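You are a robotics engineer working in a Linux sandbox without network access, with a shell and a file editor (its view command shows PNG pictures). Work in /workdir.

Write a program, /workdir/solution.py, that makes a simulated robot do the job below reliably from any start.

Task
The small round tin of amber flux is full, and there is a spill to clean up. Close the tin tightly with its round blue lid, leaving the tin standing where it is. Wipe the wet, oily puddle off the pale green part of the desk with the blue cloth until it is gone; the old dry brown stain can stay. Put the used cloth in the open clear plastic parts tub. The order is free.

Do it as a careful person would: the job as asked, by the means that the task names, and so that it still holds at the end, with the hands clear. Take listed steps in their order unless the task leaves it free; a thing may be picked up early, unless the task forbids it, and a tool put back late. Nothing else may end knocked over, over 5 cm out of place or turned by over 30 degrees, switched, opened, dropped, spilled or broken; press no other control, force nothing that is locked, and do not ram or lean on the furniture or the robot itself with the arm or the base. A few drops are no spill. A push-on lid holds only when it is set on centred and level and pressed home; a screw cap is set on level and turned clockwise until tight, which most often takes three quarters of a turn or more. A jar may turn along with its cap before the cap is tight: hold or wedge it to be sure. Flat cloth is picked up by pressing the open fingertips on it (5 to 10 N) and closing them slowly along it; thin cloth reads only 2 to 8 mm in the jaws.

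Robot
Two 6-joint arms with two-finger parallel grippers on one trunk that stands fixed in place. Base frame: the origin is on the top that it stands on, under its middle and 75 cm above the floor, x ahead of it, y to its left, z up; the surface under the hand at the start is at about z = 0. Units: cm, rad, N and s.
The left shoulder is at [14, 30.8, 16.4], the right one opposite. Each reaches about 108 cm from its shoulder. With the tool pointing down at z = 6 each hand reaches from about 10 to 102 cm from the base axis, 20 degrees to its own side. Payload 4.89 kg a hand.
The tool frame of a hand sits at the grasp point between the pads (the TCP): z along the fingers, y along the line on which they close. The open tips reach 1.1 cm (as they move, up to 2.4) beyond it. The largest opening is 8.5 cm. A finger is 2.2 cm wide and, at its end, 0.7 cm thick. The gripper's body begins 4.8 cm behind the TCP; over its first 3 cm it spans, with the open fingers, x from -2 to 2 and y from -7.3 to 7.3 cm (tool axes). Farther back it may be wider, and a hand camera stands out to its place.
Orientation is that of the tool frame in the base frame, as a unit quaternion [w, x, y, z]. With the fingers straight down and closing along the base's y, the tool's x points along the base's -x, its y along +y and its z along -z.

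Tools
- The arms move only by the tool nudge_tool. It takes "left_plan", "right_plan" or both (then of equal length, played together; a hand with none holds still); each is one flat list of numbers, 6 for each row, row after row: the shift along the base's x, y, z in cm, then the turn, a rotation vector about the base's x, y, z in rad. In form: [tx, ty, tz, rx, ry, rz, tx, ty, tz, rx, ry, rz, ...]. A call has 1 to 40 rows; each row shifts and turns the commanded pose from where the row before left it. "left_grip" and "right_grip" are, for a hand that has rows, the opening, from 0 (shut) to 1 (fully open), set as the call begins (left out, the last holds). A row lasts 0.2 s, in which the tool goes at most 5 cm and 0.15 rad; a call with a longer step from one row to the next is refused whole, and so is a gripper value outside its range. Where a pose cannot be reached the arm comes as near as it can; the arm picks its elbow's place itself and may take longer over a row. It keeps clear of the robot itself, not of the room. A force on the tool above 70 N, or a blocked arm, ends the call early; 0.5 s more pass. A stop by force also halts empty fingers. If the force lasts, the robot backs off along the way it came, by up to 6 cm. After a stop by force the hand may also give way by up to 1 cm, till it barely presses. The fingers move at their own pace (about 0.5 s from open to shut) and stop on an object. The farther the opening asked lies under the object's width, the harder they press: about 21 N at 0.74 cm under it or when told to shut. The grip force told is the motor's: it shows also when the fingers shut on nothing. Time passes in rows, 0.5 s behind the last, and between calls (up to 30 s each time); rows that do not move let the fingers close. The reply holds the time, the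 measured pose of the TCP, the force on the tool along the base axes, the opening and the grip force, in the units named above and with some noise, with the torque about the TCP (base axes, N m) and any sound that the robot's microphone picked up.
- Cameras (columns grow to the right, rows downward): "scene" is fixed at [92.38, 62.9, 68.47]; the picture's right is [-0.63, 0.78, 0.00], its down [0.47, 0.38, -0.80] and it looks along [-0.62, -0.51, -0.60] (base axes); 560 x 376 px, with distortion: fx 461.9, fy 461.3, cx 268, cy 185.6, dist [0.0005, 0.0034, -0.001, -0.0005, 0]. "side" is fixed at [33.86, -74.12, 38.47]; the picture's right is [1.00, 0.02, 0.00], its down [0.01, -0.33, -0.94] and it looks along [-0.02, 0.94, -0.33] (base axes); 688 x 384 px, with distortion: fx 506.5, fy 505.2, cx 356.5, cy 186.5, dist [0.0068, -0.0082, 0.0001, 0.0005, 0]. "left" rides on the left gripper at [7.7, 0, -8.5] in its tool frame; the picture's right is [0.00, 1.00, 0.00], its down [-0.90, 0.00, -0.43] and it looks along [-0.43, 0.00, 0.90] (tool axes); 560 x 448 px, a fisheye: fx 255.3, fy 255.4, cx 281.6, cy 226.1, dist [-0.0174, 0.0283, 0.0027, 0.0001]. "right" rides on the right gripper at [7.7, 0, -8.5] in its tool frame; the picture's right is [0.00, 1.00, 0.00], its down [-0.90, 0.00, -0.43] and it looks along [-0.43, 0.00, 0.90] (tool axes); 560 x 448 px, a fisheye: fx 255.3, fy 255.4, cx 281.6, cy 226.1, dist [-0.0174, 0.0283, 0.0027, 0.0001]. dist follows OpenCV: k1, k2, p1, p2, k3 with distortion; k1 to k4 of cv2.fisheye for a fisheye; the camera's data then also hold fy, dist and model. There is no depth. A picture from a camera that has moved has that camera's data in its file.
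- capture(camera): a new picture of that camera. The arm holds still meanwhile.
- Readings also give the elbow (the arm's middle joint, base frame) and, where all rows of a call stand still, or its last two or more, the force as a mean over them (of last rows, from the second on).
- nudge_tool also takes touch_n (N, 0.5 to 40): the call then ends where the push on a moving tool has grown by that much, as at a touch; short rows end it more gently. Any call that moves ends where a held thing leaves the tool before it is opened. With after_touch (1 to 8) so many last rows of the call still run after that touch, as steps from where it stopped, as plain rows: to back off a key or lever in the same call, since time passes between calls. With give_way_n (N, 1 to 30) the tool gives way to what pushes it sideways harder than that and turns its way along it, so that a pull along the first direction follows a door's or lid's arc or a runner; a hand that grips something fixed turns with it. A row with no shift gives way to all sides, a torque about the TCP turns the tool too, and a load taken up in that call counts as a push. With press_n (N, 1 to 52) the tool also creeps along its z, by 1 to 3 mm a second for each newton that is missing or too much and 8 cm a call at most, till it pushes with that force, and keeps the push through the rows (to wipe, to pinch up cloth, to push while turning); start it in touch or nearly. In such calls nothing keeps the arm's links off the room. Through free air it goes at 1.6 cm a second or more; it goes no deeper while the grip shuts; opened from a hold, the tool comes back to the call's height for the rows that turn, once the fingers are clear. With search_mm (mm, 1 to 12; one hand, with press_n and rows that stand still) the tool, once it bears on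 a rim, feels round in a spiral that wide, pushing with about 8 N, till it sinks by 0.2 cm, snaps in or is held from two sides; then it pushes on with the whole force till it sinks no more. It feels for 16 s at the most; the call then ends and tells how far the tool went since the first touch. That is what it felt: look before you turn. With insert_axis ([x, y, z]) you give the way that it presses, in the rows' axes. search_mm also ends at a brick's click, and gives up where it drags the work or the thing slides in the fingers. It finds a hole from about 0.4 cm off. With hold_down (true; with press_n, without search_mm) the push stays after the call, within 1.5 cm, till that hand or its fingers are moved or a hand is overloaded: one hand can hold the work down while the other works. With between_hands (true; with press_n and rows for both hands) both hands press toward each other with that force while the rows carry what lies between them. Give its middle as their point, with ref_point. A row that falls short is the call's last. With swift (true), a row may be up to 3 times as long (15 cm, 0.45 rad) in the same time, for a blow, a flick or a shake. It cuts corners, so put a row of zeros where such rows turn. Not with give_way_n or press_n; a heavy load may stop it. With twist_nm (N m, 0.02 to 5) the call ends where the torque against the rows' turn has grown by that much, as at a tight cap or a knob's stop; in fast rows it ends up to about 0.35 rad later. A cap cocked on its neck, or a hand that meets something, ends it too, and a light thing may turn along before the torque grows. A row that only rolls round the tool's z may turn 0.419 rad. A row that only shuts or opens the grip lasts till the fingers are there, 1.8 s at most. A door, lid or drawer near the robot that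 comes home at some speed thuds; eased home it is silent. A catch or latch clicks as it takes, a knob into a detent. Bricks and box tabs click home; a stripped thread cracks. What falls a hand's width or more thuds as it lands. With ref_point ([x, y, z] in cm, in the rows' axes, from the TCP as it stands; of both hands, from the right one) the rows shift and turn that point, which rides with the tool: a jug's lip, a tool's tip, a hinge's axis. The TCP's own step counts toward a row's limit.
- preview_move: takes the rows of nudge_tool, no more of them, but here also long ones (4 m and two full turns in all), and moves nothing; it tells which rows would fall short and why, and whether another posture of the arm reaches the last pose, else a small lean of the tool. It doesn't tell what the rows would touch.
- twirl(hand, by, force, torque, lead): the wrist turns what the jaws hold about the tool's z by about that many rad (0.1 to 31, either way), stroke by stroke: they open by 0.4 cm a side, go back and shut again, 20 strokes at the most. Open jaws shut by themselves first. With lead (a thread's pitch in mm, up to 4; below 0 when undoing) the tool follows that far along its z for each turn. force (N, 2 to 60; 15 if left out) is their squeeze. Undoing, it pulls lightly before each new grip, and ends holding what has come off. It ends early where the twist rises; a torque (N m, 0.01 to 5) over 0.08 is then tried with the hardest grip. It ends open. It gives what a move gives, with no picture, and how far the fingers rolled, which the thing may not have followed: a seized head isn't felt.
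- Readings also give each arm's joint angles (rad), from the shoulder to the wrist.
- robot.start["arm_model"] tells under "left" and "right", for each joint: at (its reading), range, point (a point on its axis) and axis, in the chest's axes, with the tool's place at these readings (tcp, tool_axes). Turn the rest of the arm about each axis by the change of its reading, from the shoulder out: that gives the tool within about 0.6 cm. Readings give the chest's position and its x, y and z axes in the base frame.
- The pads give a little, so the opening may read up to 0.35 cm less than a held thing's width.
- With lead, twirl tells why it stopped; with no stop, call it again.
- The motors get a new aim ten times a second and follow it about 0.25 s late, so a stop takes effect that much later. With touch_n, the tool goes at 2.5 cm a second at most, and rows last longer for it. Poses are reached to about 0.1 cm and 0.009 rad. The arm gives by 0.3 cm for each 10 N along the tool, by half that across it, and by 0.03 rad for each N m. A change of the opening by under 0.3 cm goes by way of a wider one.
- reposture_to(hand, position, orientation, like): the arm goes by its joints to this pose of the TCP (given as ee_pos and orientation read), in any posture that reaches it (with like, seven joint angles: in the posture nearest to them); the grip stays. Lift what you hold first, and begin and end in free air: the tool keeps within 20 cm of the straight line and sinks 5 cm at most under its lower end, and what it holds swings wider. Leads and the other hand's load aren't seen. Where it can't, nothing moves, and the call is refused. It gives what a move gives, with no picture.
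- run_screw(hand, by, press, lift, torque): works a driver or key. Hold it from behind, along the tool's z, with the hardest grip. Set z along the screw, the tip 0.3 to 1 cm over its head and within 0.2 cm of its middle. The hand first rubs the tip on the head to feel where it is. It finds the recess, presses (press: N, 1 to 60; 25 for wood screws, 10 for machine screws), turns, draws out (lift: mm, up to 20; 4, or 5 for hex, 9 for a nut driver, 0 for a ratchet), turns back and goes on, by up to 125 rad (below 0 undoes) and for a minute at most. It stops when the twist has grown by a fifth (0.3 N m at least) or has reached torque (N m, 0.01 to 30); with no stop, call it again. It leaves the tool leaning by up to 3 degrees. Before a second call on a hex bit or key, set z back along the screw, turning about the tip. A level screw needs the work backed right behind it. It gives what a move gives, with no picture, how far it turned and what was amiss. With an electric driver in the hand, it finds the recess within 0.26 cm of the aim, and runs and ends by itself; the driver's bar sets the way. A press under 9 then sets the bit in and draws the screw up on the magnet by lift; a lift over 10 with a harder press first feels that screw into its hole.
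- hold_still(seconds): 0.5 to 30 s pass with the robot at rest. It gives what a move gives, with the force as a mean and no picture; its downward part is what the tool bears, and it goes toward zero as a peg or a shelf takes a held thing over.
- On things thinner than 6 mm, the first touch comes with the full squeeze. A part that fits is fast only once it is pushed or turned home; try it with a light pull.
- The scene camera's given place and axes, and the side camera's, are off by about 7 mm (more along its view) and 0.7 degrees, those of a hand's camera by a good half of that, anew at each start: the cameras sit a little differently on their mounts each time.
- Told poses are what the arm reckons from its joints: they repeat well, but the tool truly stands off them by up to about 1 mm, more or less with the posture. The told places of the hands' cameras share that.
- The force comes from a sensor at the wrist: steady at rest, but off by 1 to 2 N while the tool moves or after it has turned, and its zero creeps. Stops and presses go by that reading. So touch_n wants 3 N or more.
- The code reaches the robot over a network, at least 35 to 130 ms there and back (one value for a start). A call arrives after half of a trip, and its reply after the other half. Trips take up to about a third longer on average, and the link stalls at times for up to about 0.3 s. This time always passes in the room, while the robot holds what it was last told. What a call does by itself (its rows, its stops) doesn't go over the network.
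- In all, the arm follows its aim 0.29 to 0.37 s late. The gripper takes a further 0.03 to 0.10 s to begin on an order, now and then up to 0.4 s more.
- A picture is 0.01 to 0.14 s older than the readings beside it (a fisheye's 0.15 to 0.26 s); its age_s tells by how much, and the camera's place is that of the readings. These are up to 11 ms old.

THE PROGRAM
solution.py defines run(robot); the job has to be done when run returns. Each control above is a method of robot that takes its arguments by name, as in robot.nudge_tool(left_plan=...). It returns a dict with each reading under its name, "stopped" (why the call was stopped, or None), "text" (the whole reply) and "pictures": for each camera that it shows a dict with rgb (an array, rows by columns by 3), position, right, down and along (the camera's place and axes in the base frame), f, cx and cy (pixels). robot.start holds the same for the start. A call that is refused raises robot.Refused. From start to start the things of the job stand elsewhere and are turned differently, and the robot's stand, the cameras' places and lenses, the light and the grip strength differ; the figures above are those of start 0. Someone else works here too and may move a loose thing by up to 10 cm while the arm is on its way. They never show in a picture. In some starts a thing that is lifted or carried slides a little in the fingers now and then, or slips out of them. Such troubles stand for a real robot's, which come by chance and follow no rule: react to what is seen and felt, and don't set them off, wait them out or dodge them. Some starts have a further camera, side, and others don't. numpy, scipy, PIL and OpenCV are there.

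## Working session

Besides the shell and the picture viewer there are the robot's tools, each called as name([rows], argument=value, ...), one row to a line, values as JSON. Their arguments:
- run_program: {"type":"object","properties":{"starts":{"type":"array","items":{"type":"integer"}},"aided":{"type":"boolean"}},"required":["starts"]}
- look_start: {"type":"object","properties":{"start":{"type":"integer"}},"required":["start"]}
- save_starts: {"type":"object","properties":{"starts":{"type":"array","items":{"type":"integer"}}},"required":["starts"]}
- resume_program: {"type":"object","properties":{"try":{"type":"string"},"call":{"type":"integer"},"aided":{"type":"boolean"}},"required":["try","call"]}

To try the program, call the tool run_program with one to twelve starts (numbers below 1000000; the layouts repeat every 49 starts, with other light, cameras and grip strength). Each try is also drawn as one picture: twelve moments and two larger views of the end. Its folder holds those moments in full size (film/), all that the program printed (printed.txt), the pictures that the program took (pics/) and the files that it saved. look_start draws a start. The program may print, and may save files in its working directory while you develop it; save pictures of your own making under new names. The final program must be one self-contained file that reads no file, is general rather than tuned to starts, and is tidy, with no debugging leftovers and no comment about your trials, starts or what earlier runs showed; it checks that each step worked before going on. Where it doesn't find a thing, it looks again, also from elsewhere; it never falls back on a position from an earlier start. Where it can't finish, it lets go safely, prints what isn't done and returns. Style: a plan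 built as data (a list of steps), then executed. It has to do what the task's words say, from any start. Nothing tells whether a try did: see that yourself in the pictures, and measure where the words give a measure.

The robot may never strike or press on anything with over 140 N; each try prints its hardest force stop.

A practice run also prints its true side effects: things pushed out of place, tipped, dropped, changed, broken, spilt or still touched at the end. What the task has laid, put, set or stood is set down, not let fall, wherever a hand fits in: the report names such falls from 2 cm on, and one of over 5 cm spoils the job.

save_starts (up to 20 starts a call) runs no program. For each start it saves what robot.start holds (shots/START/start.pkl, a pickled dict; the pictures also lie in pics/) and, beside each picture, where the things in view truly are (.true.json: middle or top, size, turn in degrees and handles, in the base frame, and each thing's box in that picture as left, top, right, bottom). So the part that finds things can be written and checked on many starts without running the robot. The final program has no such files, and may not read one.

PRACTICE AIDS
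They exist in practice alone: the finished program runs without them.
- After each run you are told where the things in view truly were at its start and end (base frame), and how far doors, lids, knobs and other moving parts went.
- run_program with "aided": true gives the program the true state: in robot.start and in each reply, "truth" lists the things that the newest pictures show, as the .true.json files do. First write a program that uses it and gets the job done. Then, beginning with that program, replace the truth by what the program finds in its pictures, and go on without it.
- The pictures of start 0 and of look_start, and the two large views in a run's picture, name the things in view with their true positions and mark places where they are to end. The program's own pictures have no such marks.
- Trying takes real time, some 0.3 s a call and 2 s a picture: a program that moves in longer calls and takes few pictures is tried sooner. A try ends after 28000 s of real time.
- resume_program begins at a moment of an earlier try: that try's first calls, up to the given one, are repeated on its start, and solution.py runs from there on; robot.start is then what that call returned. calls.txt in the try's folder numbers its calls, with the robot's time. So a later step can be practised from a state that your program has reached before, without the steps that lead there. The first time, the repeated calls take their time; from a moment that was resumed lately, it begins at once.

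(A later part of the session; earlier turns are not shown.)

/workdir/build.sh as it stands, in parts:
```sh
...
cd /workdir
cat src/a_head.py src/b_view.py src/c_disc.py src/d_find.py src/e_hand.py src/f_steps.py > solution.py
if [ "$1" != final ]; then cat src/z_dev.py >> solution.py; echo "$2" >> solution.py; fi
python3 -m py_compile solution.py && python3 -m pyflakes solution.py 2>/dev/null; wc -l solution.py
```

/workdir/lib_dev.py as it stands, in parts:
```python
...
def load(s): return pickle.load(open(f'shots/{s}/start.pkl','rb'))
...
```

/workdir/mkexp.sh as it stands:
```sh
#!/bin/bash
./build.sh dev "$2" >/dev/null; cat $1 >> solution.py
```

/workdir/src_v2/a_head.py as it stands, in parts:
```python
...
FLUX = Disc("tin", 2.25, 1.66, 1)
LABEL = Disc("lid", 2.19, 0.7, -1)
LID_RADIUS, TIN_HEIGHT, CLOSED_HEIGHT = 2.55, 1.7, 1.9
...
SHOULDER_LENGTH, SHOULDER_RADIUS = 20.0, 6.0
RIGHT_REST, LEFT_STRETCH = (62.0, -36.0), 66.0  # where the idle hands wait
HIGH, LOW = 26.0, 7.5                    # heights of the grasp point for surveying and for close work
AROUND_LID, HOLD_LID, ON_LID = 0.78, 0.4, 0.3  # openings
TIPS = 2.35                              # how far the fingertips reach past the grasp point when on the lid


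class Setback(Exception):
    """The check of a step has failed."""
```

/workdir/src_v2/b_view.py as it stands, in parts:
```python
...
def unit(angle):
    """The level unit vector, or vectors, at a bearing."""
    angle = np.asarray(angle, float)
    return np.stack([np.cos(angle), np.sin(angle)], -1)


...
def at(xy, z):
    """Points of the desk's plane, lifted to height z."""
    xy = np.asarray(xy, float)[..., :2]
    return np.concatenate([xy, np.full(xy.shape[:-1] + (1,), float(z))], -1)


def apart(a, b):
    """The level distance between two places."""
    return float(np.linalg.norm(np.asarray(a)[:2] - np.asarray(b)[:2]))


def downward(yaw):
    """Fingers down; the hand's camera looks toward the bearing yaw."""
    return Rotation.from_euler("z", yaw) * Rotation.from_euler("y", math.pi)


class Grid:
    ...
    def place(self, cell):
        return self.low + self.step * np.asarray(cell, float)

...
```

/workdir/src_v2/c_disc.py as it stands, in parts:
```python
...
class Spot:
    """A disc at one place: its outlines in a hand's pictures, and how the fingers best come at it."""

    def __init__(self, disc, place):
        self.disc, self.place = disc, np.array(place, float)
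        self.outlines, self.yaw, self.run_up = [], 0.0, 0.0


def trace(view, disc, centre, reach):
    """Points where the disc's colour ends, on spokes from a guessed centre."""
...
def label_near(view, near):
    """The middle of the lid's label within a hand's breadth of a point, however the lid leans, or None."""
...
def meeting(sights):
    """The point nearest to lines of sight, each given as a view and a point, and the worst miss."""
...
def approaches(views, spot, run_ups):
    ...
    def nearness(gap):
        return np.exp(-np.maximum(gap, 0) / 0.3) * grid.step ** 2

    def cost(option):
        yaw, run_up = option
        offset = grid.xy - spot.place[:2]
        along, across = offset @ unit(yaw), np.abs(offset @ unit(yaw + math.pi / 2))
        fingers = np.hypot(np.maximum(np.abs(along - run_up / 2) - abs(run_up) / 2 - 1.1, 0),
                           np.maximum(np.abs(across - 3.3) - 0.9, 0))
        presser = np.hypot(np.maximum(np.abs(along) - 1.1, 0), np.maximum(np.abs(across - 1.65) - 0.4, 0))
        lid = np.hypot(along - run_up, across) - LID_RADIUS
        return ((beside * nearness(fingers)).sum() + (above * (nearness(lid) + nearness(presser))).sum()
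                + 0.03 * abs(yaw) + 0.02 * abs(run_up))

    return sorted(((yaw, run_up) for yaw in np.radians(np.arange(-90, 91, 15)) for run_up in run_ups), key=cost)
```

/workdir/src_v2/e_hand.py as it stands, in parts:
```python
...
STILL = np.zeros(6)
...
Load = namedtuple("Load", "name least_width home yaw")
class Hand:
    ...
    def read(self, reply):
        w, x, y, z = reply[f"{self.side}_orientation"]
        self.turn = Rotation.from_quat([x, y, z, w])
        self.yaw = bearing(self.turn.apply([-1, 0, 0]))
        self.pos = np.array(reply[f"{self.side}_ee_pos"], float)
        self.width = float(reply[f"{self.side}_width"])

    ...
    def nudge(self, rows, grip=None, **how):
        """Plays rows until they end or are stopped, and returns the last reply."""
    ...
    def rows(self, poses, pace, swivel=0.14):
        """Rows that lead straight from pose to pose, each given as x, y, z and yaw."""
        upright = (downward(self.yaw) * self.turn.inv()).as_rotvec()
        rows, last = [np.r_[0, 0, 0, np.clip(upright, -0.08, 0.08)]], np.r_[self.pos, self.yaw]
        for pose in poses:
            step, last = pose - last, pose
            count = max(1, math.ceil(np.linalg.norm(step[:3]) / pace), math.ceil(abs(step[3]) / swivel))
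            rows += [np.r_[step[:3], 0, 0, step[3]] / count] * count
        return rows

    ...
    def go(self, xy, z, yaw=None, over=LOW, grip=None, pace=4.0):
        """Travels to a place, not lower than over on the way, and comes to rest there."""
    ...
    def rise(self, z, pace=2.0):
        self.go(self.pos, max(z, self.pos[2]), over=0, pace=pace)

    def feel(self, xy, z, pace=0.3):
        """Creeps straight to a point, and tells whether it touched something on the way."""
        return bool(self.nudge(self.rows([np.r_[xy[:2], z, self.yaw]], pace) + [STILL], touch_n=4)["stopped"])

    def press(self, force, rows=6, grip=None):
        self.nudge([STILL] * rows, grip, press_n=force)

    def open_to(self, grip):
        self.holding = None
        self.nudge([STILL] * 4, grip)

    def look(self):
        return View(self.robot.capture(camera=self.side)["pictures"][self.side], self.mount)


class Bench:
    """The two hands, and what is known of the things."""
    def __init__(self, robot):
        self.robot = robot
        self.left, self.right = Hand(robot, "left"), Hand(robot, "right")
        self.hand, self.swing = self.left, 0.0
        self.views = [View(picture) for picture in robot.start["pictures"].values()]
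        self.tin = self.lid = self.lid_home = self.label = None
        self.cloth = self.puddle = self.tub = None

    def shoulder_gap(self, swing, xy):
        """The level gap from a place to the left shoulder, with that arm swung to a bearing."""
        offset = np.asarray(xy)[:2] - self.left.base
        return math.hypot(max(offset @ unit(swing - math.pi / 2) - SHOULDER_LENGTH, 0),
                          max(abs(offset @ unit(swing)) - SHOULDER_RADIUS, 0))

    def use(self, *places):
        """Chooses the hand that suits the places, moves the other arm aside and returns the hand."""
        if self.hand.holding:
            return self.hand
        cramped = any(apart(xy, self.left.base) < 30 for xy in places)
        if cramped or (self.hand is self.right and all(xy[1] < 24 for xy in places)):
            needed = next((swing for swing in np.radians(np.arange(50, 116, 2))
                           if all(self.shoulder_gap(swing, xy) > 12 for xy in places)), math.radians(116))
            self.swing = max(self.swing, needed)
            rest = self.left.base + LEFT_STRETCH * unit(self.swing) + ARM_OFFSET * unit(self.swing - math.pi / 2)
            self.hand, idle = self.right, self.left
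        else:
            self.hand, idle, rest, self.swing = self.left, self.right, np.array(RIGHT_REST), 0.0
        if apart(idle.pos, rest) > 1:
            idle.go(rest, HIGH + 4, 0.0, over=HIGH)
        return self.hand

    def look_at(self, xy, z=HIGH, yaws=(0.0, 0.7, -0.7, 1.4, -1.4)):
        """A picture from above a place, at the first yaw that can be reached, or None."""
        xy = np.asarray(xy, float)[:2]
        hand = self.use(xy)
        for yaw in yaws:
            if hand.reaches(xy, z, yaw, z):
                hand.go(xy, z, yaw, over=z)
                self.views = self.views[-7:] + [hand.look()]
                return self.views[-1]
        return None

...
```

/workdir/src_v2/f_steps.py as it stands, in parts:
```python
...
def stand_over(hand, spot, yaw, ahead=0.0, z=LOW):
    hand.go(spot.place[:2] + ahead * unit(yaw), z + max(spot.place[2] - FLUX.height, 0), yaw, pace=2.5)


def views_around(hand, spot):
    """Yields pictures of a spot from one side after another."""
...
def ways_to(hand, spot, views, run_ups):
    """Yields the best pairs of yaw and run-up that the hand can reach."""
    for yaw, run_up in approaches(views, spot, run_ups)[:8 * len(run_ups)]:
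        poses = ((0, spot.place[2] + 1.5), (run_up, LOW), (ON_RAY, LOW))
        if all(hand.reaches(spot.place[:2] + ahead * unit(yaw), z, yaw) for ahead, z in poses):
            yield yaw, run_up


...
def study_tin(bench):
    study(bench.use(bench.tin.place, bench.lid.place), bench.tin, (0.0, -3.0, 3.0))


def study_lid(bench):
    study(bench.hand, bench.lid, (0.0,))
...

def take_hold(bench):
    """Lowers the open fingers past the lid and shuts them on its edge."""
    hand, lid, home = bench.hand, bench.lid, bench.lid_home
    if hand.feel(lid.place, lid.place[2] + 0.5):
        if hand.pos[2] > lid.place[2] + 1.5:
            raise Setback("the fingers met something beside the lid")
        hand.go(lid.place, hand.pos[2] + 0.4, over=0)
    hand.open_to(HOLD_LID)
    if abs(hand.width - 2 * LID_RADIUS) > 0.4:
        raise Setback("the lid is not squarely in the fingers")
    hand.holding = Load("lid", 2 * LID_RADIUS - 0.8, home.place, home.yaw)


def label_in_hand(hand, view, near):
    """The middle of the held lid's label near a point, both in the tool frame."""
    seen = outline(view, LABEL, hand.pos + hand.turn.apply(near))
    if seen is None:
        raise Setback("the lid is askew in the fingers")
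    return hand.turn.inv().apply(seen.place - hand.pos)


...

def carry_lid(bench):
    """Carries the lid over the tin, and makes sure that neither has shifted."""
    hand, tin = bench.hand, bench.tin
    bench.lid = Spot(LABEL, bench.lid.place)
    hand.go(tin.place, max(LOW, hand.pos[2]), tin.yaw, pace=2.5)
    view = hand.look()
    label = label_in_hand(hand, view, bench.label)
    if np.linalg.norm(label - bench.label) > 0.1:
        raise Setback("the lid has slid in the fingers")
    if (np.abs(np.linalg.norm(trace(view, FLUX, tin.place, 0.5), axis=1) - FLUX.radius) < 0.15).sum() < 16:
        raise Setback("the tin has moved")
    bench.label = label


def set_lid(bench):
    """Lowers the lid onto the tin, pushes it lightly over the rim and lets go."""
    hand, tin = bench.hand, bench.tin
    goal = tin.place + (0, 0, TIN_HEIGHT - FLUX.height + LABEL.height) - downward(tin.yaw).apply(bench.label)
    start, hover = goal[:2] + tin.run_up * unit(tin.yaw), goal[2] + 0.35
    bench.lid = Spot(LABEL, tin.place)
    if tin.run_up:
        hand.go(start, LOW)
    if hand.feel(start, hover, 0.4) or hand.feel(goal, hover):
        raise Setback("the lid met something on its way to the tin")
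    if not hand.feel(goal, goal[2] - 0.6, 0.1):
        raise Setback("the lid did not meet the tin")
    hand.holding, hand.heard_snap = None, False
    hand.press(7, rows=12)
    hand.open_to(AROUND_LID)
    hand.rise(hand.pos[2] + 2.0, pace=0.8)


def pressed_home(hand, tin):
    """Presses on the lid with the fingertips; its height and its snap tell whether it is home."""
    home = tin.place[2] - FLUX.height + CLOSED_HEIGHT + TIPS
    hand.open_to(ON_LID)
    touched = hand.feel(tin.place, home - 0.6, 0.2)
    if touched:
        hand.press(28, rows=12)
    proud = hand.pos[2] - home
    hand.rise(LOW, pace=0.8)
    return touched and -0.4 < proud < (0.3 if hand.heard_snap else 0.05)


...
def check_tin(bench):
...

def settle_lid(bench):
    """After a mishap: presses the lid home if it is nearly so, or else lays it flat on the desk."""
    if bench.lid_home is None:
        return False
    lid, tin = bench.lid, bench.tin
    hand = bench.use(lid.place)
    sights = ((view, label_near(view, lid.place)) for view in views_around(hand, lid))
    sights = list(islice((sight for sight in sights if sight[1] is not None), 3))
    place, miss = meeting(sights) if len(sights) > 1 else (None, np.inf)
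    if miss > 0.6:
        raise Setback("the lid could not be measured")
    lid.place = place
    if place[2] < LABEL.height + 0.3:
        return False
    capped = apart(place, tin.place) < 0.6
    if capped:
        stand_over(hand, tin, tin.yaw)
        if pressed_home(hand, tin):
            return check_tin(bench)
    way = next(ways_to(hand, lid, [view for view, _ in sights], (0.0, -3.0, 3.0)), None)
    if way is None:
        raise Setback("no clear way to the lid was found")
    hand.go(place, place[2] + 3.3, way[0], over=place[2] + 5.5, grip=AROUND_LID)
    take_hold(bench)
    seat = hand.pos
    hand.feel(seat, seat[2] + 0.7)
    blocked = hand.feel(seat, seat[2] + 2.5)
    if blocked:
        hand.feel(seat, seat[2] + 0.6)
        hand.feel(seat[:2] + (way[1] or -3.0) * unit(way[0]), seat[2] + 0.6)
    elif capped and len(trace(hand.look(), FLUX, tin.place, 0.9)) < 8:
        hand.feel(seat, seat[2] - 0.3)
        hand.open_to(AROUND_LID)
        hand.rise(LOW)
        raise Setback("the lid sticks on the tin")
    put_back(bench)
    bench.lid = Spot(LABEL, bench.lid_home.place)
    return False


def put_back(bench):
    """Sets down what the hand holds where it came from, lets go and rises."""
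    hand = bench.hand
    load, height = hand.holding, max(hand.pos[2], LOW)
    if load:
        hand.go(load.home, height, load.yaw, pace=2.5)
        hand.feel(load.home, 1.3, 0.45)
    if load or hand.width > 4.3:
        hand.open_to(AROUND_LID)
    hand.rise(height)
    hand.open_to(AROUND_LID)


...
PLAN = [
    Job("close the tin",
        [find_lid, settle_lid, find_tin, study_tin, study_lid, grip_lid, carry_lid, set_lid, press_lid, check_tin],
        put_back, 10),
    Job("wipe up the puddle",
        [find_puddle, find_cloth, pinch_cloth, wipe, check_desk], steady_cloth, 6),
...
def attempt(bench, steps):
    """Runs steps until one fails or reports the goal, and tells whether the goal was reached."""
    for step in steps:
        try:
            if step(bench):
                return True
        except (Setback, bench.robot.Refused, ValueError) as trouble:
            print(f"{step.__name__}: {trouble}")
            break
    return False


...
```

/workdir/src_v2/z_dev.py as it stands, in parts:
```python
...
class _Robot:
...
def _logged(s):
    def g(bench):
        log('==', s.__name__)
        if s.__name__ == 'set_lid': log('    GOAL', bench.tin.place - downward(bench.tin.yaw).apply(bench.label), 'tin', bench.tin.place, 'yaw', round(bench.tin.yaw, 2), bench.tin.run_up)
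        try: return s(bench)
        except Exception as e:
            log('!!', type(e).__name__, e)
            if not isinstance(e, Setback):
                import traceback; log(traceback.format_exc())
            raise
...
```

```bash
cd /workdir; python3 - <<'EOF'
import re
def sub(path, old, new):
    s = open(path).read()
    assert s.count(old) == 1, (path, old, s.count(old))
    open(path, 'w').write(s.replace(old, new))

sub('src/a_head.py', '''TIPS = 2.35                              # how far the fingertips reach past the grasp point when on the lid
''', '''TIPS = 2.35                              # how far the fingertips reach past the grasp point when on the lid

# The lid is hooked on: tilted so that its heel dips below the rim, and drawn across till the tin follows it.
HOOK_TILT, HOOK_DEPTH, HOOK_START, HOOK_DRAW = 0.17, 0.33, 0.8, 0.45
''')

sub('src/c_disc.py', '''        fingers = np.hypot(np.maximum(np.abs(along - run_up / 2) - abs(run_up) / 2 - 1.1, 0),
                           np.maximum(np.abs(across - 3.3) - 0.9, 0))
        presser = np.hypot(np.maximum(np.abs(along) - 1.1, 0), np.maximum(np.abs(across - 1.65) - 0.4, 0))
        lid = np.hypot(along - run_up, across) - LID_RADIUS
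        return ((beside * nearness(fingers)).sum() + (above * (nearness(lid) + nearness(presser))).sum()
                + 0.03 * abs(yaw) + 0.02 * abs(run_up))
''', '''        hook = HOOK_START * np.sign(run_up)
        fingers = np.hypot(np.maximum(np.abs(along - np.clip(along, *sorted((run_up, -hook)))) - 1.1, 0),
                           np.maximum(np.abs(across - 3.3) - 0.9, 0))
        presser = np.hypot(np.maximum(np.abs(along) - 1.1, 0), np.maximum(np.abs(across - 1.65) - 0.4, 0))
        lowered = np.hypot(along - run_up, across) - LID_RADIUS
        drawn = np.hypot(np.maximum(np.abs(along) - abs(hook), 0), across) - LID_RADIUS
        return ((beside * (nearness(fingers) + 0.5 * nearness(drawn))).sum()
                + (above * (nearness(lowered) + nearness(presser))).sum()
                + 0.03 * abs(yaw) + 0.02 * abs(run_up + 0.2))
''')

sub('src/e_hand.py', '''        rows, last = [np.r_[0, 0, 0, np.clip(upright, -0.08, 0.08)]], np.r_[self.pos, self.yaw]
''', '''        count = 1 + int(np.linalg.norm(upright) / 0.08)
        rows, last = [np.r_[0, 0, 0, upright / count]] * count, np.r_[self.pos, self.yaw]
''')
sub('src/e_hand.py', '''            needed = next((swing for swing in np.radians(np.arange(50, 116, 2))
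                           if all(self.shoulder_gap(swing, xy) > 12 for xy in places)), math.radians(116))
''', '''            needed = next((swing for swing in np.radians(np.arange(50, WIDEST_SWING, 2))
                           if all(self.shoulder_gap(swing, xy) > 10 for xy in places)), math.radians(WIDEST_SWING))
''')
sub('src/e_hand.py', '''        cramped = any(apart(xy, self.left.base) < 30 for xy in places)
''', '''        cramped = any(apart(xy, self.left.base) < CRAMPED for xy in places)
''')
sub('src/a_head.py', '''RIGHT_REST, LEFT_STRETCH''', '''CRAMPED, WIDEST_SWING = 30.0, 104        # the left hand keeps this far from its base; degrees that its arm yields
RIGHT_REST, LEFT_STRETCH''')
sub('src/e_hand.py', '''        xy = np.asarray(xy, float)[:2]
        hand = self.use(xy)
''', '''        offset = np.asarray(xy, float)[:2] - self.left.base
        xy = self.left.base + offset * max(1, (CRAMPED + 2) / np.linalg.norm(offset))
        hand = self.use(xy)
''')

s = open('src/f_steps.py').read()
a, b = s.index('def carry_lid'), s.index('def pressed_home')
s = s[:a] + '''def carry_lid(bench):
    """Carries the lid over the tin, sees how it now sits in the fingers and that the tin is still there."""
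    hand, tin = bench.hand, bench.tin
    bench.lid = Spot(LABEL, bench.lid.place)
    hand.go(tin.place, max(LOW, hand.pos[2]), tin.yaw, pace=2.5)
    bench.lid = Spot(LABEL, tin.place)
    view = hand.look()
    bench.label = label_in_hand(hand, view, bench.label)
    if (np.abs(np.linalg.norm(trace(view, FLUX, tin.place, 0.5), axis=1) - FLUX.radius) < 0.15).sum() < 16:
        raise Setback("the tin has moved")


def lower_lid(bench):
    """Brings the lid down until it touches the rim, a little short of the tin's middle."""
    hand, tin = bench.hand, bench.tin
    goal = tin.place + (0, 0, TIN_HEIGHT - FLUX.height + LABEL.height) - downward(tin.yaw).apply(bench.label)
    start, short = (goal[:2] + ahead * unit(tin.yaw) for ahead in (tin.run_up, math.copysign(HOOK_START, tin.run_up)))
    hover = goal[2] + 0.4
    if apart(start, short) > 0.1:
        hand.go(start, LOW)
    for xy in (start, short):
        if hand.feel(xy, hover, 0.4) and (apart(hand.pos, short) > 0.3 or hand.pos[2] > hover + 0.5):
            raise Setback("the lid met something on its way to the tin")
    if not hand.feel(short, goal[2] - 0.6, 0.1):
        raise Setback("the lid did not meet the tin")


def hook_lid(bench):
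    """Hooks the lid's heel over the rim, which centres the tin under it, lays it level and lets go."""
    hand, tin = bench.hand, bench.tin
    way, up = at(-np.sign(tin.run_up) * unit(tin.yaw), 0), np.array([0, 0, 1.0])
    heel = (TIN_HEIGHT - FLUX.height + tin.place[2] - hand.pos[2]) * up - LID_RADIUS * way
    tilt = HOOK_TILT * np.cross(way, up)
    rows = ([np.r_[0.15 * up, 0, 0, 0]] + [np.r_[-(HOOK_DEPTH + 0.1) * up, tilt] / 4] * 4
            + [np.r_[(HOOK_START + HOOK_DRAW) * way, 0, 0, 0] / 8] * 8 + [STILL])
    if hand.nudge(rows, ref_point=heel.tolist(), touch_n=6)["stopped"]:
        raise Setback("the lid caught on something")
    heel = Rotation.from_rotvec(tilt).apply(heel)
    hand.nudge([np.r_[0.2 * way, -tilt] / 8] * 8 + [STILL], ref_point=heel.tolist(), touch_n=8)
    hand.holding, hand.heard_snap = None, False
    bench.tin = Spot(FLUX, at(hand.pos + hand.turn.apply(bench.label), tin.place[2]), tin.yaw)
    hand.press(7, rows=8)
    hand.open_to(AROUND_LID)
    hand.rise(hand.pos[2] + 2.0, pace=0.8)


''' + s[b:]
s = s.replace('(0.0, -3.0, 3.0))\n\n\ndef study_lid', '(-HOOK_START, HOOK_START, -3.0, 3.0))\n\n\ndef study_lid')
s = s.replace('''        [find_lid, settle_lid, find_tin, study_tin, study_lid, grip_lid, carry_lid, set_lid, press_lid, check_tin],
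        put_back, 10),''', '''        [find_lid, settle_lid, find_tin, study_tin, study_lid, grip_lid, carry_lid, lower_lid, hook_lid,
         press_lid, check_tin], put_back, 10),''')
open('src/f_steps.py', 'w').write(s)
sub('src/c_disc.py', '''    def __init__(self, disc, place):
        self.disc, self.place = disc, np.array(place, float)
        self.outlines, self.yaw, self.run_up = [], 0.0, 0.0
''', '''    def __init__(self, disc, place, yaw=0.0):
        self.disc, self.place = disc, np.array(place, float)
        self.outlines, self.yaw, self.run_up = [], yaw, 0.0
''')
sub('src/z_dev.py', "s.__name__ == 'set_lid'", "s.__name__ == 'lower_lid'")
EOF
grep -n "fall short\|def preview" src/*.py | head; ls runs/016_start4/pics | head -80 | tr '\n' ' '
```

```text
src/e_hand.py:74:        return "fall short" not in self.robot.preview_move(**self.plan(rows))["text"]
src/z_dev.py:27:    def preview_move(s, **k):
000_left.json 000_left.png 000_right.json 000_right.png 000_scene.json 000_scene.png 000_side.json 000_side.png 005_left.json 005_left.png 012_right.json 012_right.png 017_right.json 017_right.png 020_right.json 020_right.png 024_right.json 024_right.png 029_right.json 029_right.png 032_right.json 032_right.png 037_right.json 037_right.png 040_right.json 040_right.png 044_right.json 044_right.png 050_right.json 050_right.png 052_right.json 052_right.png 055_right.json 055_right.png 060_right.json 060_right.png 063_right.json 063_right.png 073_right.json 073_right.png 078_right.json 078_right.png 081_right.json 081_right.png 085_right.json 085_right.png 088_right.json 088_right.png 093_right.json 093_right.png 097_right.json 097_right.png 100_right.json 100_right.png 106_right.json 106_right.png 108_right.json 108_right.png 113_right.json 113_right.png 116_right.json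 116_right.png 120_right.json 120_right.png 125_right.json 125_right.png 127_right.json 127_right.png 130_right.json 130_right.png 134_right.json 134_right.png 137_right.json 137_right.png 141_right.json 141_right.png 145_right.json 145_right.png 148_right.json 148_right.png 
```

```bash
cd /workdir; python3 - <<'EOF'
def sub(path, old, new):
    s = open(path).read()
    assert s.count(old) == 1, (path, old, s.count(old))
    open(path, 'w').write(s.replace(old, new))
sub('src/c_disc.py', '''        hook = HOOK_START * np.sign(run_up)
        fingers = np.hypot(np.maximum(np.abs(along - np.clip(along, *sorted((run_up, -hook)))) - 1.1, 0),
                           np.maximum(np.abs(across - 3.3) - 0.9, 0))
''', '''        beyond = np.abs(along - np.clip(along, *sorted((run_up, -HOOK_START * np.sign(run_up)))))
        fingers = np.hypot(np.maximum(beyond - 1.1, 0), np.maximum(np.abs(across - 3.3) - 0.9, 0))
''')
sub('src/c_disc.py', '''        drawn = np.hypot(np.maximum(np.abs(along) - abs(hook), 0), across) - LID_RADIUS
''', '''        drawn = np.hypot(beyond, across) - LID_RADIUS
''')
s = open('src/f_steps.py').read()
a, b = s.index('def take_hold'), s.index('def label_in_hand')
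s = s[:a] + '''def took_hold(bench):
    """Lowers the open fingers past the lid, shuts them on its edge, and tells whether they hold it."""
    hand, lid, home = bench.hand, bench.lid, bench.lid_home
    if hand.feel(lid.place, lid.place[2] + 0.5):
        if hand.pos[2] > lid.place[2] + 1.5:
            return False
        hand.go(lid.place, hand.pos[2] + 0.4, over=0)
    hand.open_to(HOLD_LID)
    if abs(hand.width - 2 * LID_RADIUS) > 0.4:
        hand.open_to(AROUND_LID)
        return False
    hand.holding = Load("lid", 2 * LID_RADIUS - 0.8, home.place, home.yaw)
    return True


''' + s[b:]
s = s.replace('''    take_hold(bench)
    bench.label =''', '''    if not took_hold(bench):
        raise Setback("the fingers found no hold on the lid")
    bench.label =''')
a, b = s.index('def settle_lid'), s.index('def put_back')
s = s[:a] + '''def settle_lid(bench):
    """After a mishap: presses the lid home if it is nearly so, or else lays it flat on the desk."""
    if bench.lid_home is None:
        return False
    lid, tin = bench.lid, bench.tin
    hand = bench.use(lid.place)
    sights = ((view, label_near(view, lid.place)) for view in views_around(hand, lid))
    sights = list(islice((sight for sight in sights if sight[1] is not None), 3))
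    place, miss = meeting(sights) if len(sights) > 1 else (None, np.inf)
    if miss > 0.6:
        raise Setback("the lid could not be measured")
    lid.place = place
    if place[2] < LABEL.height + 0.3 and bench.failed is not grip_lid:
        return False
    if apart(place, tin.place) < 0.6:
        stand_over(hand, tin, tin.yaw)
        if pressed_home(hand, tin):
            return check_tin(bench)
    ways = []
    for yaw, run_up in ways_to(hand, lid, [view for view, _ in sights], (-3.0, 3.0)):
        if all(abs(math.sin(yaw - other)) > 0.4 for other, _ in ways):
            ways.append((yaw, run_up))
            hand.go(place, place[2] + 3.3, yaw, over=place[2] + 5.5, grip=AROUND_LID)
            if took_hold(bench):
                return lift_lid_away(bench, run_up * unit(yaw))
            if len(ways) == 2:
                break
    if ways:
        drag_lid_away(bench, *ways[0])
    raise Setback("the lid could not be lifted from where it lay")


def lift_lid_away(bench, escape):
    """Takes the held lid back to its first place; if something is over it, by a level escape."""
    hand, tin = bench.hand, bench.tin
    seat = hand.pos
    hand.feel(seat, seat[2] + 0.7)
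    if hand.feel(seat, seat[2] + 2.5):
        hand.feel(seat, seat[2] + 0.6)
        hand.feel(seat[:2] + escape, seat[2] + 0.6)
    elif apart(seat, tin.place) < 0.6 and len(trace(hand.look(), FLUX, tin.place, 0.9)) < 8:
        hand.feel(seat, seat[2] - 0.3)
        hand.open_to(AROUND_LID)
        raise Setback("the lid sticks on the tin")
    put_back(bench)
    bench.lid = Spot(LABEL, bench.lid_home.place)


def drag_lid_away(bench, yaw, run_up):
    """Slides the lid clear of what it leans on, with the fingertips on its label."""
    hand, place = bench.hand, bench.lid.place
    hand.go(place, place[2] + 5, yaw, over=place[2] + 5.5, grip=0.1)
    if hand.feel(place, place[2] + TIPS - 0.8):
        hand.nudge([np.r_[run_up * unit(yaw), 0, 0, 0, 0] / 16] * 20, press_n=4)
    bench.lid = Spot(LABEL, at(hand.pos, LABEL.height))


''' + s[b:]
s = s.replace('''            print(f"{step.__name__}: {trouble}")
            break
''', '''            print(f"{step.__name__}: {trouble}")
            bench.failed = step
            break
''')
open('src/f_steps.py', 'w').write(s)
sub('src/e_hand.py', '''        self.cloth = self.puddle = self.tub = None
''', '''        self.cloth = self.puddle = self.tub = self.failed = None
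''')
EOF
sed -n '/^def settle_lid/,/^def put_back/p' src/f_steps.py | head -5; grep -n "^11[0-9]\|^12[0-2]" runs/016_start4/calls.txt | cut -c1-160; ls shots | head -40 | tr '\n' ' '
```

```text
def settle_lid(bench):
    """After a mishap: presses the lid home if it is nearly so, or else lays it flat on the desk."""
    if bench.lid_home is None:
        return False
    lid, tin = bench.lid, bench.tin
110:110 166.5 s nudge_tool
111:111 168.3 s nudge_tool
112:112 168.4 s capture
113:113 173.5 s nudge_tool
114:114 173.6 s capture
115:115 175.9 s nudge_tool
116:116 176.4 s preview_move
117:117 180.2 s nudge_tool
118:118 180.3 s capture
119:119 180.4 s preview_move
120:120 183.8 s nudge_tool
121:121 183.9 s capture
122:122 184.1 s preview_move
0 1 10 11 12 13 14 15 16 17 18 19 2 20 21 22 23 24 25 26 27 28 29 3 4 5 6 7 8 9 
```

```bash
cd /workdir; python3 - <<'EOF'
def sub(path, old, new):
    s = open(path).read()
    assert s.count(old) == 1, (path, old, s.count(old))
    open(path, 'w').write(s.replace(old, new))
f = 'src/f_steps.py'
sub(f, '''            bench.failed = step
''', '')
sub('src/e_hand.py', ' = self.failed = None', ' = None')
sub(f, ' and bench.failed is not grip_lid', '')
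sub(f, '''    ways = []
    for yaw, run_up in ways_to(hand, lid, [view for view, _ in sights], (-3.0, 3.0)):
        if all(abs(math.sin(yaw - other)) > 0.4 for other, _ in ways):
            ways.append((yaw, run_up))
            hand.go(place, place[2] + 3.3, yaw, over=place[2] + 5.5, grip=AROUND_LID)
            if took_hold(bench):
                return lift_lid_away(bench, run_up * unit(yaw))
            if len(ways) == 2:
                break
    if ways:
        drag_lid_away(bench, *ways[0])
    raise Setback("the lid could not be lifted from where it lay")
''', '''    views, tried = [view for view, _ in sights], []
    for yaw, run_up in ways_to(hand, lid, views, (-3.0, 3.0)):
        if len(tried) < 2 and all(abs(math.sin(yaw - other)) > 0.4 for other in tried):
            tried.append(yaw)
            hand.go(place, place[2] + 3.3, yaw, over=place[2] + 5.5, grip=AROUND_LID)
            if took_hold(bench):
                return lift_lid_away(bench, run_up * unit(yaw))
    drag_lid_away(bench, views)
    raise Setback("the lid could not be lifted from where it lay")
''')
sub(f, '''def drag_lid_away(bench, yaw, run_up):
    """Slides the lid clear of what it leans on, with the fingertips on its label."""
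    hand, place = bench.hand, bench.lid.place
    hand.go(place, place[2] + 5, yaw, over=place[2] + 5.5, grip=0.1)
    if hand.feel(place, place[2] + TIPS - 0.8):
        hand.nudge([np.r_[run_up * unit(yaw), 0, 0, 0, 0] / 16] * 20, press_n=4)
    bench.lid = Spot(LABEL, at(hand.pos, LABEL.height))
''', '''def drag_lid_away(bench, views):
    """Slides the lid out into the open, with the fingertips on its label."""
    hand, place = bench.hand, bench.lid.place
    for yaw, run_up in islice(ways_to(hand, bench.lid, views, (-4.0, 4.0)), 1):
        hand.go(place, place[2] + 5, yaw, over=place[2] + 5.5, grip=0.1)
        if hand.feel(place, place[2] + TIPS - 0.8):
            hand.nudge([np.r_[run_up * unit(yaw), 0, 0, 0, 0] / 20] * 20, press_n=4)
            bench.lid = Spot(LABEL, at(hand.pos, LABEL.height))
''')
sub(f, '''    if not took_hold(bench):
        raise Setback("the fingers found no hold on the lid")
''', '''    if not took_hold(bench):
        drag_lid_away(bench, [seen.view for seen in lid.outlines])
        raise Setback("the fingers found no hold on the lid")
''')
EOF
cat > /tmp/exp6.py <<'EOF'
import pickle
def run(robot):
    st = pickle.load(open('/workdir/shots/4/start.pkl', 'rb')) if False else None
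    r = _Robot(robot); r.start = dict(robot.start); r.start['arm_model'] = {'left': {'point': [[6, 42, 0]]}, 'right': {'point': [[6, -42, 0]]}}
    r.start['pictures'] = {}
    bench = Bench(r); bench.hand = bench.right; bench.swing = SW
    bench.lid_home = Spot(LABEL, (50, 15, 0.7)); bench.lid = Spot(LABEL, (28, 26, 0.7)); bench.tin = Spot(FLUX, (20.05, 27.3, 1.66), 1.0)
    job = PLAN[0]
    for _ in range(4):
        if attempt(bench, job.steps): print('done'); break
        attempt(bench, [job.recovery])
EOF
./mkexp.sh /tmp/exp6.py "SW=0"; grep -m3 " l " runs/016_start4/log.txt | cut -c1-150
```

```text
3 9.1 l 18  [49.74, 15.01, 19.98] F [0.2, 1.0, -0.5] w 8.53 0.1  
5 18.2 l 40  [-1.82, 108.88, 29.99] F [0.8, 0.4, -0.5] w 8.53 0.0  
6 19.5 l 2  [-1.77, 108.87, 29.99] F [0.2, 0.1, -0.5] w 8.53 0.0  
```

resume_program(try="016_start4", call=117, aided=true)

```text
start 4: the program ran to its end; ended at 495 s after 234 calls; force stops 0; side effects: none; picture: runs/020_start4/film.png
truly, at the start (base frame, cm): flux tin middle [19.9, 27.2, 0.9], turned 77.0 degrees; microfibre cloth middle [50.7, 45.2, 0.3], its own corners [[61.8, 35.2, 0.3], [61.0, 55.6, 0.3], [40.4, 54.8, 0.3], [41.2, 34.4, 0.4]], 100% lying open; clear parts tub top [46.8, -13.9, 1.6], turned 125.0 degrees; soldering iron button middle [35.4, -1.8, 4.4], slid to -0.0 (shut 0.0, open 0.1); black pen middle [50.7, 4.0, 0.8], turned 55.0 degrees; cordless soldering iron middle [35.4, 0.0, 3.4], turned 90.0 degrees; pink plastic hook middle [46.4, -3.8, 0.7], turned -120.0 degrees; white power bank middle [57.9, 6.5, 1.3], turned 34.0 degrees; flux tin lid middle [50.0, 15.0, 0.3], turned 90.0 degrees; pink pull tab middle [45.3, -9.8, 1.8], turned -144.0 degrees; soldering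 iron stand middle [35.4, -2.8, 2.0], turned 90.0 degrees; spare slide switch middle [52.8, -10.2, 2.0], turned 33.0 degrees; clear parts tub middle [46.9, -13.8, 4.1], turned 125.0 degrees; precision screwdriver middle [55.8, -9.4, 0.9], turned 61.0 degrees; patterned trimmer body middle [46.6, -14.1, 2.7], turned -169.0 degrees; black plastic cap middle [61.7, -3.7, 0.9], turned 45.0 degrees
truly, at the end (base frame, cm): flux tin middle [21.8, 26.8, 0.9], turned 104.0 degrees; microfibre cloth middle [50.7, 45.2, 0.3], its own corners [[61.8, 35.2, 0.3], [61.0, 55.6, 0.3], [40.4, 54.8, 0.3], [41.2, 34.4, 0.4]], 100% lying open; clear parts tub top [46.8, -13.9, 1.6], turned 125.0 degrees; cell charger spring contact middle [33.7, 31.2, 3.0], slid to -0.06 (shut -0.1, open 0.2); charger button middle [30.8, 32.0, 2.5], slid to -0.0 (shut 0.0, open 0.1); cell charger middle [32.0, 29.0, 1.9], turned -90.0 degrees; cell charger cord middle [28.4, 43.5, 0.7]; cell charger plug middle [27.5, 52.7, 5.6], turned 0.0 degrees; battery cell middle [25.5, 20.4, 0.9], turned -180.0 degrees; flux tin lid middle [17.5, 32.4, 0.3], turned -121.0 degrees; vise wing screw middle [51.5, -36.5, 4.2], turned to -0.0 degrees (shut 5160.0, open -2160.0); vise jaw middle [49.8, -36.7, 4.8], slid to -0.0 (shut -0.9, open 2.2); trimmer motor middle [55.1, -31.4, 1.5], turned 100.0 degrees; battery cell middle [25.5, 16.2, 0.9], turned -180.0 degrees; insulating tape roll middle [54.6, -37.5, 1.2], turned 90.0 degrees; circuit board spring contact middle [61.2, -29.2, 1.0], slid to -0.03 (shut -0.1, open 0.2)
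truly, parts that move: soldering iron button slides from 0 (shut) to 1 (open) mm: -0 at the start, -0 to -0 on the way, -0 at the end; vise wing screw turns from 5160 (shut) to -2160 (open) degrees: -0 at the start, -0 to -0 on the way, -0 at the end; vise jaw slides from -9 (shut) to 22 (open) mm: -0 at the start, -0 to -0 on the way, -0 at the end; circuit board spring contact slides from -1 (shut) to 2 (open) mm: -0.3 at the start, -0.3 to -0.3 on the way, -0.3 at the end; curved tweezers leg turns from 0 (shut) to 3 (open) degrees: -0 at the start, -0 to -0 on the way, -0 at the end; cell charger spring contact slides from -1 (shut) to 2 (open) mm: -0.6 at the start, -0.6 to -0.6 on the way, -0.6 at the end; charger button slides from 0 (shut) to 1 (open) mm: -0 at the start, -0 to -0 on the way, -0 at the end; combination pliers handle turns from 0 (shut) to 28 (open) degrees: 0 at the start, 0 to 0 on the way, 0 at the end
lower_lid: the lid slipped out of the fingers
settle_lid: the lid slipped out of the fingers
settle_lid: the lid could not be lifted from where it lay
settle_lid: the lid could not be measured
```

```bash
cd /workdir; grep -v "capture\|calibrate" $(ls -d runs/* | tail -1)/log.txt | cut -c1-170 | head -150
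```

```text
      TRUE flux tin [19.9, 27.2, 0.9] 0
      TRUE microfibre cloth [50.7, 45.2, 0.3] [[61.8, 35.2, 0.3], [61.0, 55.6, 0.3], [40.4, 54.8, 0.3], [41.2, 34.4, 0.4]] 0.4
      TRUE cordless soldering iron [35.4, 0.0, 3.4] 0
      TRUE flux tin lid [27.8, 25.6, 1.9] 38
== find_lid
1 185.8 l 24  [58.63, 84.03, 29.96] F [-0.4, 0.1, -0.3] w 8.53 0.2  
3 188.9 r 11  [31.93, 23.23, 20.03] F [0.8, -0.4, 0.2] w 3.4 0.0  
    label_near [27.79 25.45  0.7 ]
== settle_lid
5 193.3 l 17  [21.49, 107.49, 29.96] F [0.1, 0.2, -0.6] w 8.53 0.1  
6 195.1 r 4 {'right_grip': 0.78} [31.94, 23.22, 20.03] F [0.1, -0.8, 0.3] w 6.68 0.1  
8 198.4 r 12  [27.73, 25.43, 10.98] F [0.4, -1.2, -0.3] w 6.68 0.1  
    label_near [28.22 25.75  0.7 ]
11 203.0 r 18  [27.72, 25.44, 10.96] F [0.6, 0.3, 0.5] w 6.68 0.0  
    label_near [27.8  25.13  0.7 ]
14 206.5 r 12  [27.81, 25.46, 10.99] F [0.6, -0.1, 0.6] w 6.68 0.1  
    label_near [28.14 25.32  0.7 ]
    meeting (array([27.71, 25.4 ,  1.72]), 0.18406007515864076)
    approaches [(15, -3.0), (45, -3.0), (30, -3.0), (60, -3.0), (0, -3.0)]
19 209.6 r 8 {'right_grip': 0.78} [27.71, 25.36, 5.03] F [0.9, -0.6, 0.6] w 6.68 0.0  
20 212.7 r 12 {'touch_n': 4} [27.71, 25.39, 2.6] F [0.1, -0.6, -0.3] w 6.72 0.2 stopped in row 12 (right hand): the force on the tool changed by as mu 
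21 214.9 r 7  [27.72, 25.41, 3.01] F [-0.4, -0.5, -0.8] w 6.68 0.0  
22 216.7 r 4 {'right_grip': 0.4} [27.72, 25.41, 3.01] F [-0.5, -0.6, -1.0] w 5.12 38.7  
      TRUE flux tin lid [27.9, 25.5, 2.1] 41
23 218.5 r 5 {'touch_n': 4} [27.72, 25.42, 3.66] F [0.3, 0.1, 0.0] w 5.12 38.9  
      TRUE flux tin lid [27.9, 25.5, 2.8] 41
24 221.1 r 9 {'touch_n': 4} [27.72, 25.39, 5.49] F [0.2, 0.2, 0.3] w 5.12 38.7  
      TRUE flux tin lid [27.9, 25.5, 4.6] 41
25 225.1 r 16  [50.03, 15.0, 7.53] F [-0.9, 0.4, 0.9] w 5.12 38.7  
      TRUE flux tin lid [50.3, 15.0, 6.6] 41
26 228.5 r 16 {'touch_n': 4} [50.0, 14.99, 2.74] F [0.0, 0.0, -0.5] w 5.12 38.6 stopped in row 14 (right hand): the force on the tool changed by as mu 
      TRUE flux tin lid [50.3, 15.0, 1.9] 35
27 230.3 r 4 {'right_grip': 0.78} [50.0, 15.0, 2.77] F [0.1, 0.4, -0.5] w 6.68 0.1  
      TRUE flux tin lid [50.6, 15.1, 0.3] 0
28 232.9 r 9  [50.02, 15.03, 7.52] F [0.0, -0.6, -0.9] w 6.68 0.0  
29 234.5 r 4 {'right_grip': 0.78} [50.02, 15.04, 7.52] F [0.2, -0.5, -0.6] w 6.68 0.0  
== find_tin
31 238.5 r 15  [28.15, 18.89, 20.01] F [0.2, -0.3, -0.7] w 6.64 0.1  
== study_tin
33 241.1 l 8  [14.72, 108.74, 29.93] F [-0.6, 0.7, -0.1] w 8.53 0.0  
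34 242.7 r 4 {'right_grip': 0.78} [28.16, 18.88, 20.01] F [0.5, 0.2, -0.7] w 6.64 0.1  
36 246.0 r 12  [19.85, 26.68, 11.03] F [0.7, -1.4, -0.8] w 6.64 0.0  
39 250.8 r 18  [19.95, 26.8, 11.03] F [0.6, 0.7, 0.2] w 6.68 0.0  
42 254.3 r 12  [19.98, 27.26, 11.0] F [0.1, -0.5, -0.3] w 6.68 0.0  
    approaches [(60, -0.8), (75, -0.8), (45, -0.8), (90, -0.8), (-90, 0.8)]
47 258.8 r 14  [18.2, 24.22, 7.51] F [0.6, -0.9, -1.4] w 6.64 0.0  
49 261.3 r 8  [19.96, 27.2, 7.52] F [1.1, -1.6, -1.4] w 6.64 0.1  
== study_lid
51 263.1 r 4 {'right_grip': 0.78} [19.96, 27.2, 7.52] F [0.7, -1.7, -1.4] w 6.64 0.1  
53 268.1 r 20  [50.09, 15.05, 10.99] F [0.2, 0.1, -1.6] w 6.64 0.1  
56 272.8 r 18  [50.57, 15.15, 10.95] F [-0.1, -0.5, 0.4] w 6.64 0.1  
59 276.3 r 12  [50.54, 15.13, 11.1] F [0.8, -0.5, -0.9] w 6.68 0.1  
    approaches [(0, 0.0), (-15, 0.0), (15, 0.0), (-30, 0.0), (30, 0.0)]
64 279.6 r 8  [47.08, 15.19, 7.51] F [0.4, 0.2, 0.0] w 6.64 0.0  
66 282.2 r 8  [50.56, 15.19, 7.48] F [-0.2, 0.2, -0.6] w 6.64 0.1  
== grip_lid
68 284.7 r 7 {'right_grip': 0.78} [50.66, 15.22, 3.99] F [0.4, 0.0, 0.1] w 6.64 0.1  
70 287.8 r 12 {'touch_n': 4} [50.56, 15.23, 1.71] F [0.2, 0.1, 0.7] w 6.68 0.0 stopped in row 12 (right hand): the force on the tool changed by as mu 
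71 290.0 r 7  [50.58, 15.19, 2.07] F [-0.5, -0.2, -1.3] w 6.64 0.1  
72 291.8 r 4 {'right_grip': 0.4} [50.58, 15.19, 2.09] F [-0.7, -0.4, -0.1] w 5.08 38.3  
      TRUE flux tin lid [50.6, 15.2, 0.4] 1
    label_in_hand [-0.042, -0.007, 1.371]
== carry_lid
74 297.1 r 22  [19.92, 27.21, 7.49] F [0.9, -0.3, -1.4] w 5.08 38.6  
      TRUE flux tin lid [19.9, 27.2, 5.8] 1
    label_in_hand [-0.072, -0.124, 1.371]
== lower_lid
    GOAL [19.83 27.25  3.01] tin [19.97 27.25  1.64] yaw 1.05 -0.8
76 299.6 r 11 {'touch_n': 4} [19.64, 26.83, 5.44] F [-1.4, 0.3, -0.8] w 3.35 0.1 stopped in row 9 (right hand): the held thing left the tool; the comma 
      TRUE flux tin lid [19.7, 26.9, 2.0] 12
!! Setback the lid slipped out of the fingers
== put_back
77 302.0 r 8  [19.66, 26.78, 7.44] F [-1.0, -0.4, -0.6] w 3.35 0.0  
78 303.8 r 4 {'right_grip': 0.78} [19.65, 26.78, 7.43] F [-0.9, -0.7, -1.0] w 6.68 0.0  
== find_lid
80 308.2 r 17  [28.01, 18.82, 20.01] F [-1.4, 0.5, 0.5] w 6.68 0.0  
    label_near [19.68 27.5   0.7 ]
== settle_lid
82 310.7 l 8  [9.94, 109.17, 30.04] F [0.3, -0.1, -0.4] w 8.53 0.0  
83 312.3 r 4 {'right_grip': 0.78} [28.0, 18.83, 20.0] F [-1.1, 0.9, 0.7] w 6.68 0.0  
85 315.8 r 13  [19.61, 27.49, 11.03] F [-1.1, 0.2, -0.4] w 6.68 0.1  
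    label_near [20.27 27.44  0.7 ]
88 320.5 r 18  [19.79, 27.52, 11.0] F [-2.1, 0.8, 1.8] w 6.68 0.0  
    label_near [20.22 26.35  0.7 ]
91 323.9 r 12  [19.68, 27.5, 10.92] F [-1.5, 0.8, 0.9] w 6.68 0.1  
    label_near [20.48 26.87  0.7 ]
    meeting (array([19.72, 26.98,  2.44]), 0.012095082000680435)
93 327.7 r 14  [20.01, 27.28, 7.55] F [-0.6, 0.3, -0.5] w 6.68 0.0  
94 329.5 r 4 {'right_grip': 0.3} [20.01, 27.28, 7.54] F [-0.5, 0.3, -0.3] w 2.52 0.1  
95 333.6 r 22 {'touch_n': 4} [19.95, 27.25, 4.75] F [-0.7, 0.1, 0.6] w 2.52 0.4 stopped in row 17 (right hand): the force on the tool changed by as mu 
      TRUE flux tin lid [19.7, 27.0, 2.0] 0
96 336.8 r 12 {'press_n': 28} [20.05, 27.45, 4.62] F [-2.1, -2.6, 28.5] w 2.6 4.1  
      TRUE flux tin [20.0, 27.3, 0.8] 0
      TRUE flux tin lid [19.8, 27.2, 2.0] 2
97 339.6 r 10  [19.99, 27.27, 6.14] F [0.3, -0.8, -0.8] w 2.52 0.1  
      TRUE flux tin [20.0, 27.2, 0.9] 0
      TRUE flux tin lid [19.8, 27.0, 2.0] 12
98 342.0 r 8  [20.08, 27.45, 7.47] F [-0.5, -0.7, -0.6] w 2.52 0.0  
    approaches [(15, -3.0), (30, -3.0), (0, -3.0), (-15, -3.0), (-30, -3.0)]
102 345.8 r 12 {'right_grip': 0.78} [19.69, 26.94, 5.74] F [-1.1, 0.1, 1.4] w 6.64 0.1  
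103 349.0 r 12 {'touch_n': 4} [19.69, 26.93, 2.92] F [-0.3, 0.2, -0.5] w 6.64 0.0  
104 350.8 r 4 {'right_grip': 0.4} [19.71, 26.94, 2.97] F [0.6, 0.3, 1.3] w 5.12 38.8  
      TRUE flux tin [20.0, 27.1, 0.9] 0
      TRUE flux tin lid [19.8, 27.0, 2.0] 11
105 352.6 r 5 {'touch_n': 4} [19.68, 26.92, 3.61] F [-0.3, -0.2, -1.1] w 5.12 38.2  
      TRUE flux tin [19.9, 27.1, 1.5] 3
      TRUE flux tin lid [19.8, 26.9, 2.6] 11
106 355.3 r 9 {'touch_n': 4} [19.7, 26.95, 5.53] F [0.3, 0.6, -0.1] w 5.12 39.3  
      TRUE flux tin [19.9, 27.2, 0.9] 0
      TRUE flux tin lid [19.8, 27.0, 4.5] 12
108 357.7 r 20  [29.02, 23.28, 7.48] F [0.8, -0.3, 0.3] w 3.44 0.0 stopped in row 9 (right hand): the held thing left the tool; the comma 
      TRUE flux tin [20.0, 27.2, 0.9] 0
      TRUE flux tin lid [19.2, 29.9, 1.4] 25
!! Setback the lid slipped out of the fingers
== put_back
109 359.9 r 7  [28.84, 23.34, 7.49] F [0.9, -0.3, 0.3] w 3.44 0.0  
110 361.7 r 4 {'right_grip': 0.78} [28.84, 23.34, 7.48] F [0.9, 0.1, 0.2] w 6.64 0.0  
== find_lid
112 364.9 r 11  [27.61, 18.39, 20.03] F [0.1, 0.0, 0.3] w 6.64 0.1  
    label_near [19.24 30.55  0.7 ]
== settle_lid
114 367.5 l 8  [2.94, 109.25, 30.04] F [0.1, -0.1, -0.6] w 8.53 0.1  
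115 369.1 r 4 {'right_grip': 0.78} [27.61, 18.39, 20.04] F [0.0, -0.4, 0.5] w 6.64 0.1  
117 372.6 r 13  [19.21, 30.59, 10.99] F [0.4, -1.3, -0.4] w 6.64 0.1  
    label_near [19.62 30.27  0.7 ]
119 preview right hand would fall short: row 3, 4 (row 3: the arm would meet the other arm; short by 0.0 cm and 1.222 rad; no clear posture re
120 preview right hand would fall short: row 3, 4 (row 3: the arm would meet the other arm; short by 0.0 cm and 0.419 rad; no clear posture re
121 preview right hand would fall short: row 3, 4 (row 3: the arm would meet the other arm; short by 0.0 cm and 1.815 rad; no clear posture re
123 376.2 r 11  [19.27, 30.52, 11.0] F [1.4, -0.8, -1.0] w 6.64 0.1  
    label_near [19.38 30.41  0.7 ]
126 380.0 r 14  [19.27, 30.52, 10.99] F [0.9, 0.1, -0.7] w 6.64 0.0  
    label_near [19.73 30.14  0.7 ]
    meeting (array([19.29, 30.  ,  1.8 ]), 0.012575058848739218)
    approaches [(-60, -3.0), (-75, -3.0), (-45, -3.0), (-90, -3.0), (90, 3.0)]
128 preview right hand would fall short: row 3, 4 (row 3: the arm would meet the other arm; short by 3.5 cm and 1.449 rad; no clear posture re
129 preview right hand would fall short: row 3, 4 (row 3: the arm would meet the other arm; short by 3.5 cm and 1.71 rad; no clear posture rea
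130 preview right hand would fall short: row 3, 4 (row 3: the arm would meet the other arm; short by 3.5 cm and 1.187 rad; no clear posture re
131 preview right hand would fall short: row 3, 4 (row 3: the arm would meet the other arm; short by 3.5 cm and 1.972 rad; no clear posture re
133 preview right hand would fall short: row 3, 4 (row 3: the arm would meet the other arm; short by 1.9 cm and 0.524 rad; no clear posture re
134 preview right hand would fall short: row 3, 4 (row 3: the arm would meet the other arm; short by 3.5 cm and 0.663 rad; another posture of 
135 preview right hand would fall short: row 3, 4 (row 3: the arm would meet the other arm; short by 3.5 cm and 0.401 rad; another posture of 
136 preview right hand would fall short: row 3, 4 (row 3: the arm would meet the other arm; short by 3.5 cm and 0.925 rad; no clear posture re
138 preview right hand would fall short: row 3, 4 (row 3: the arm would meet the other arm; short by 1.5 cm and 0.332 rad; no clear posture re
142 384.4 r 8 {'right_grip': 0.78} [19.29, 29.98, 5.16] F [1.2, 0.3, 0.8] w 6.64 0.0  
143 387.2 r 12 {'touch_n': 4} [19.28, 30.01, 2.98] F [-0.9, -0.5, 0.3] w 6.64 0.1 stopped in row 11 (right hand): the force on the tool changed by as mu 
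      TRUE flux tin [19.9, 27.2, 0.8] 0
144 389.4 r 7  [19.28, 30.04, 3.39] F [-0.7, -0.2, -1.1] w 6.64 0.0  
      TRUE flux tin [19.9, 27.2, 0.9] 0
145 391.2 r 4 {'right_grip': 0.4} [19.3, 30.07, 3.55] F [-1.0, 0.7, 3.1] w 3.44 0.0  
      TRUE flux tin [19.8, 27.8, 0.8] 0
```

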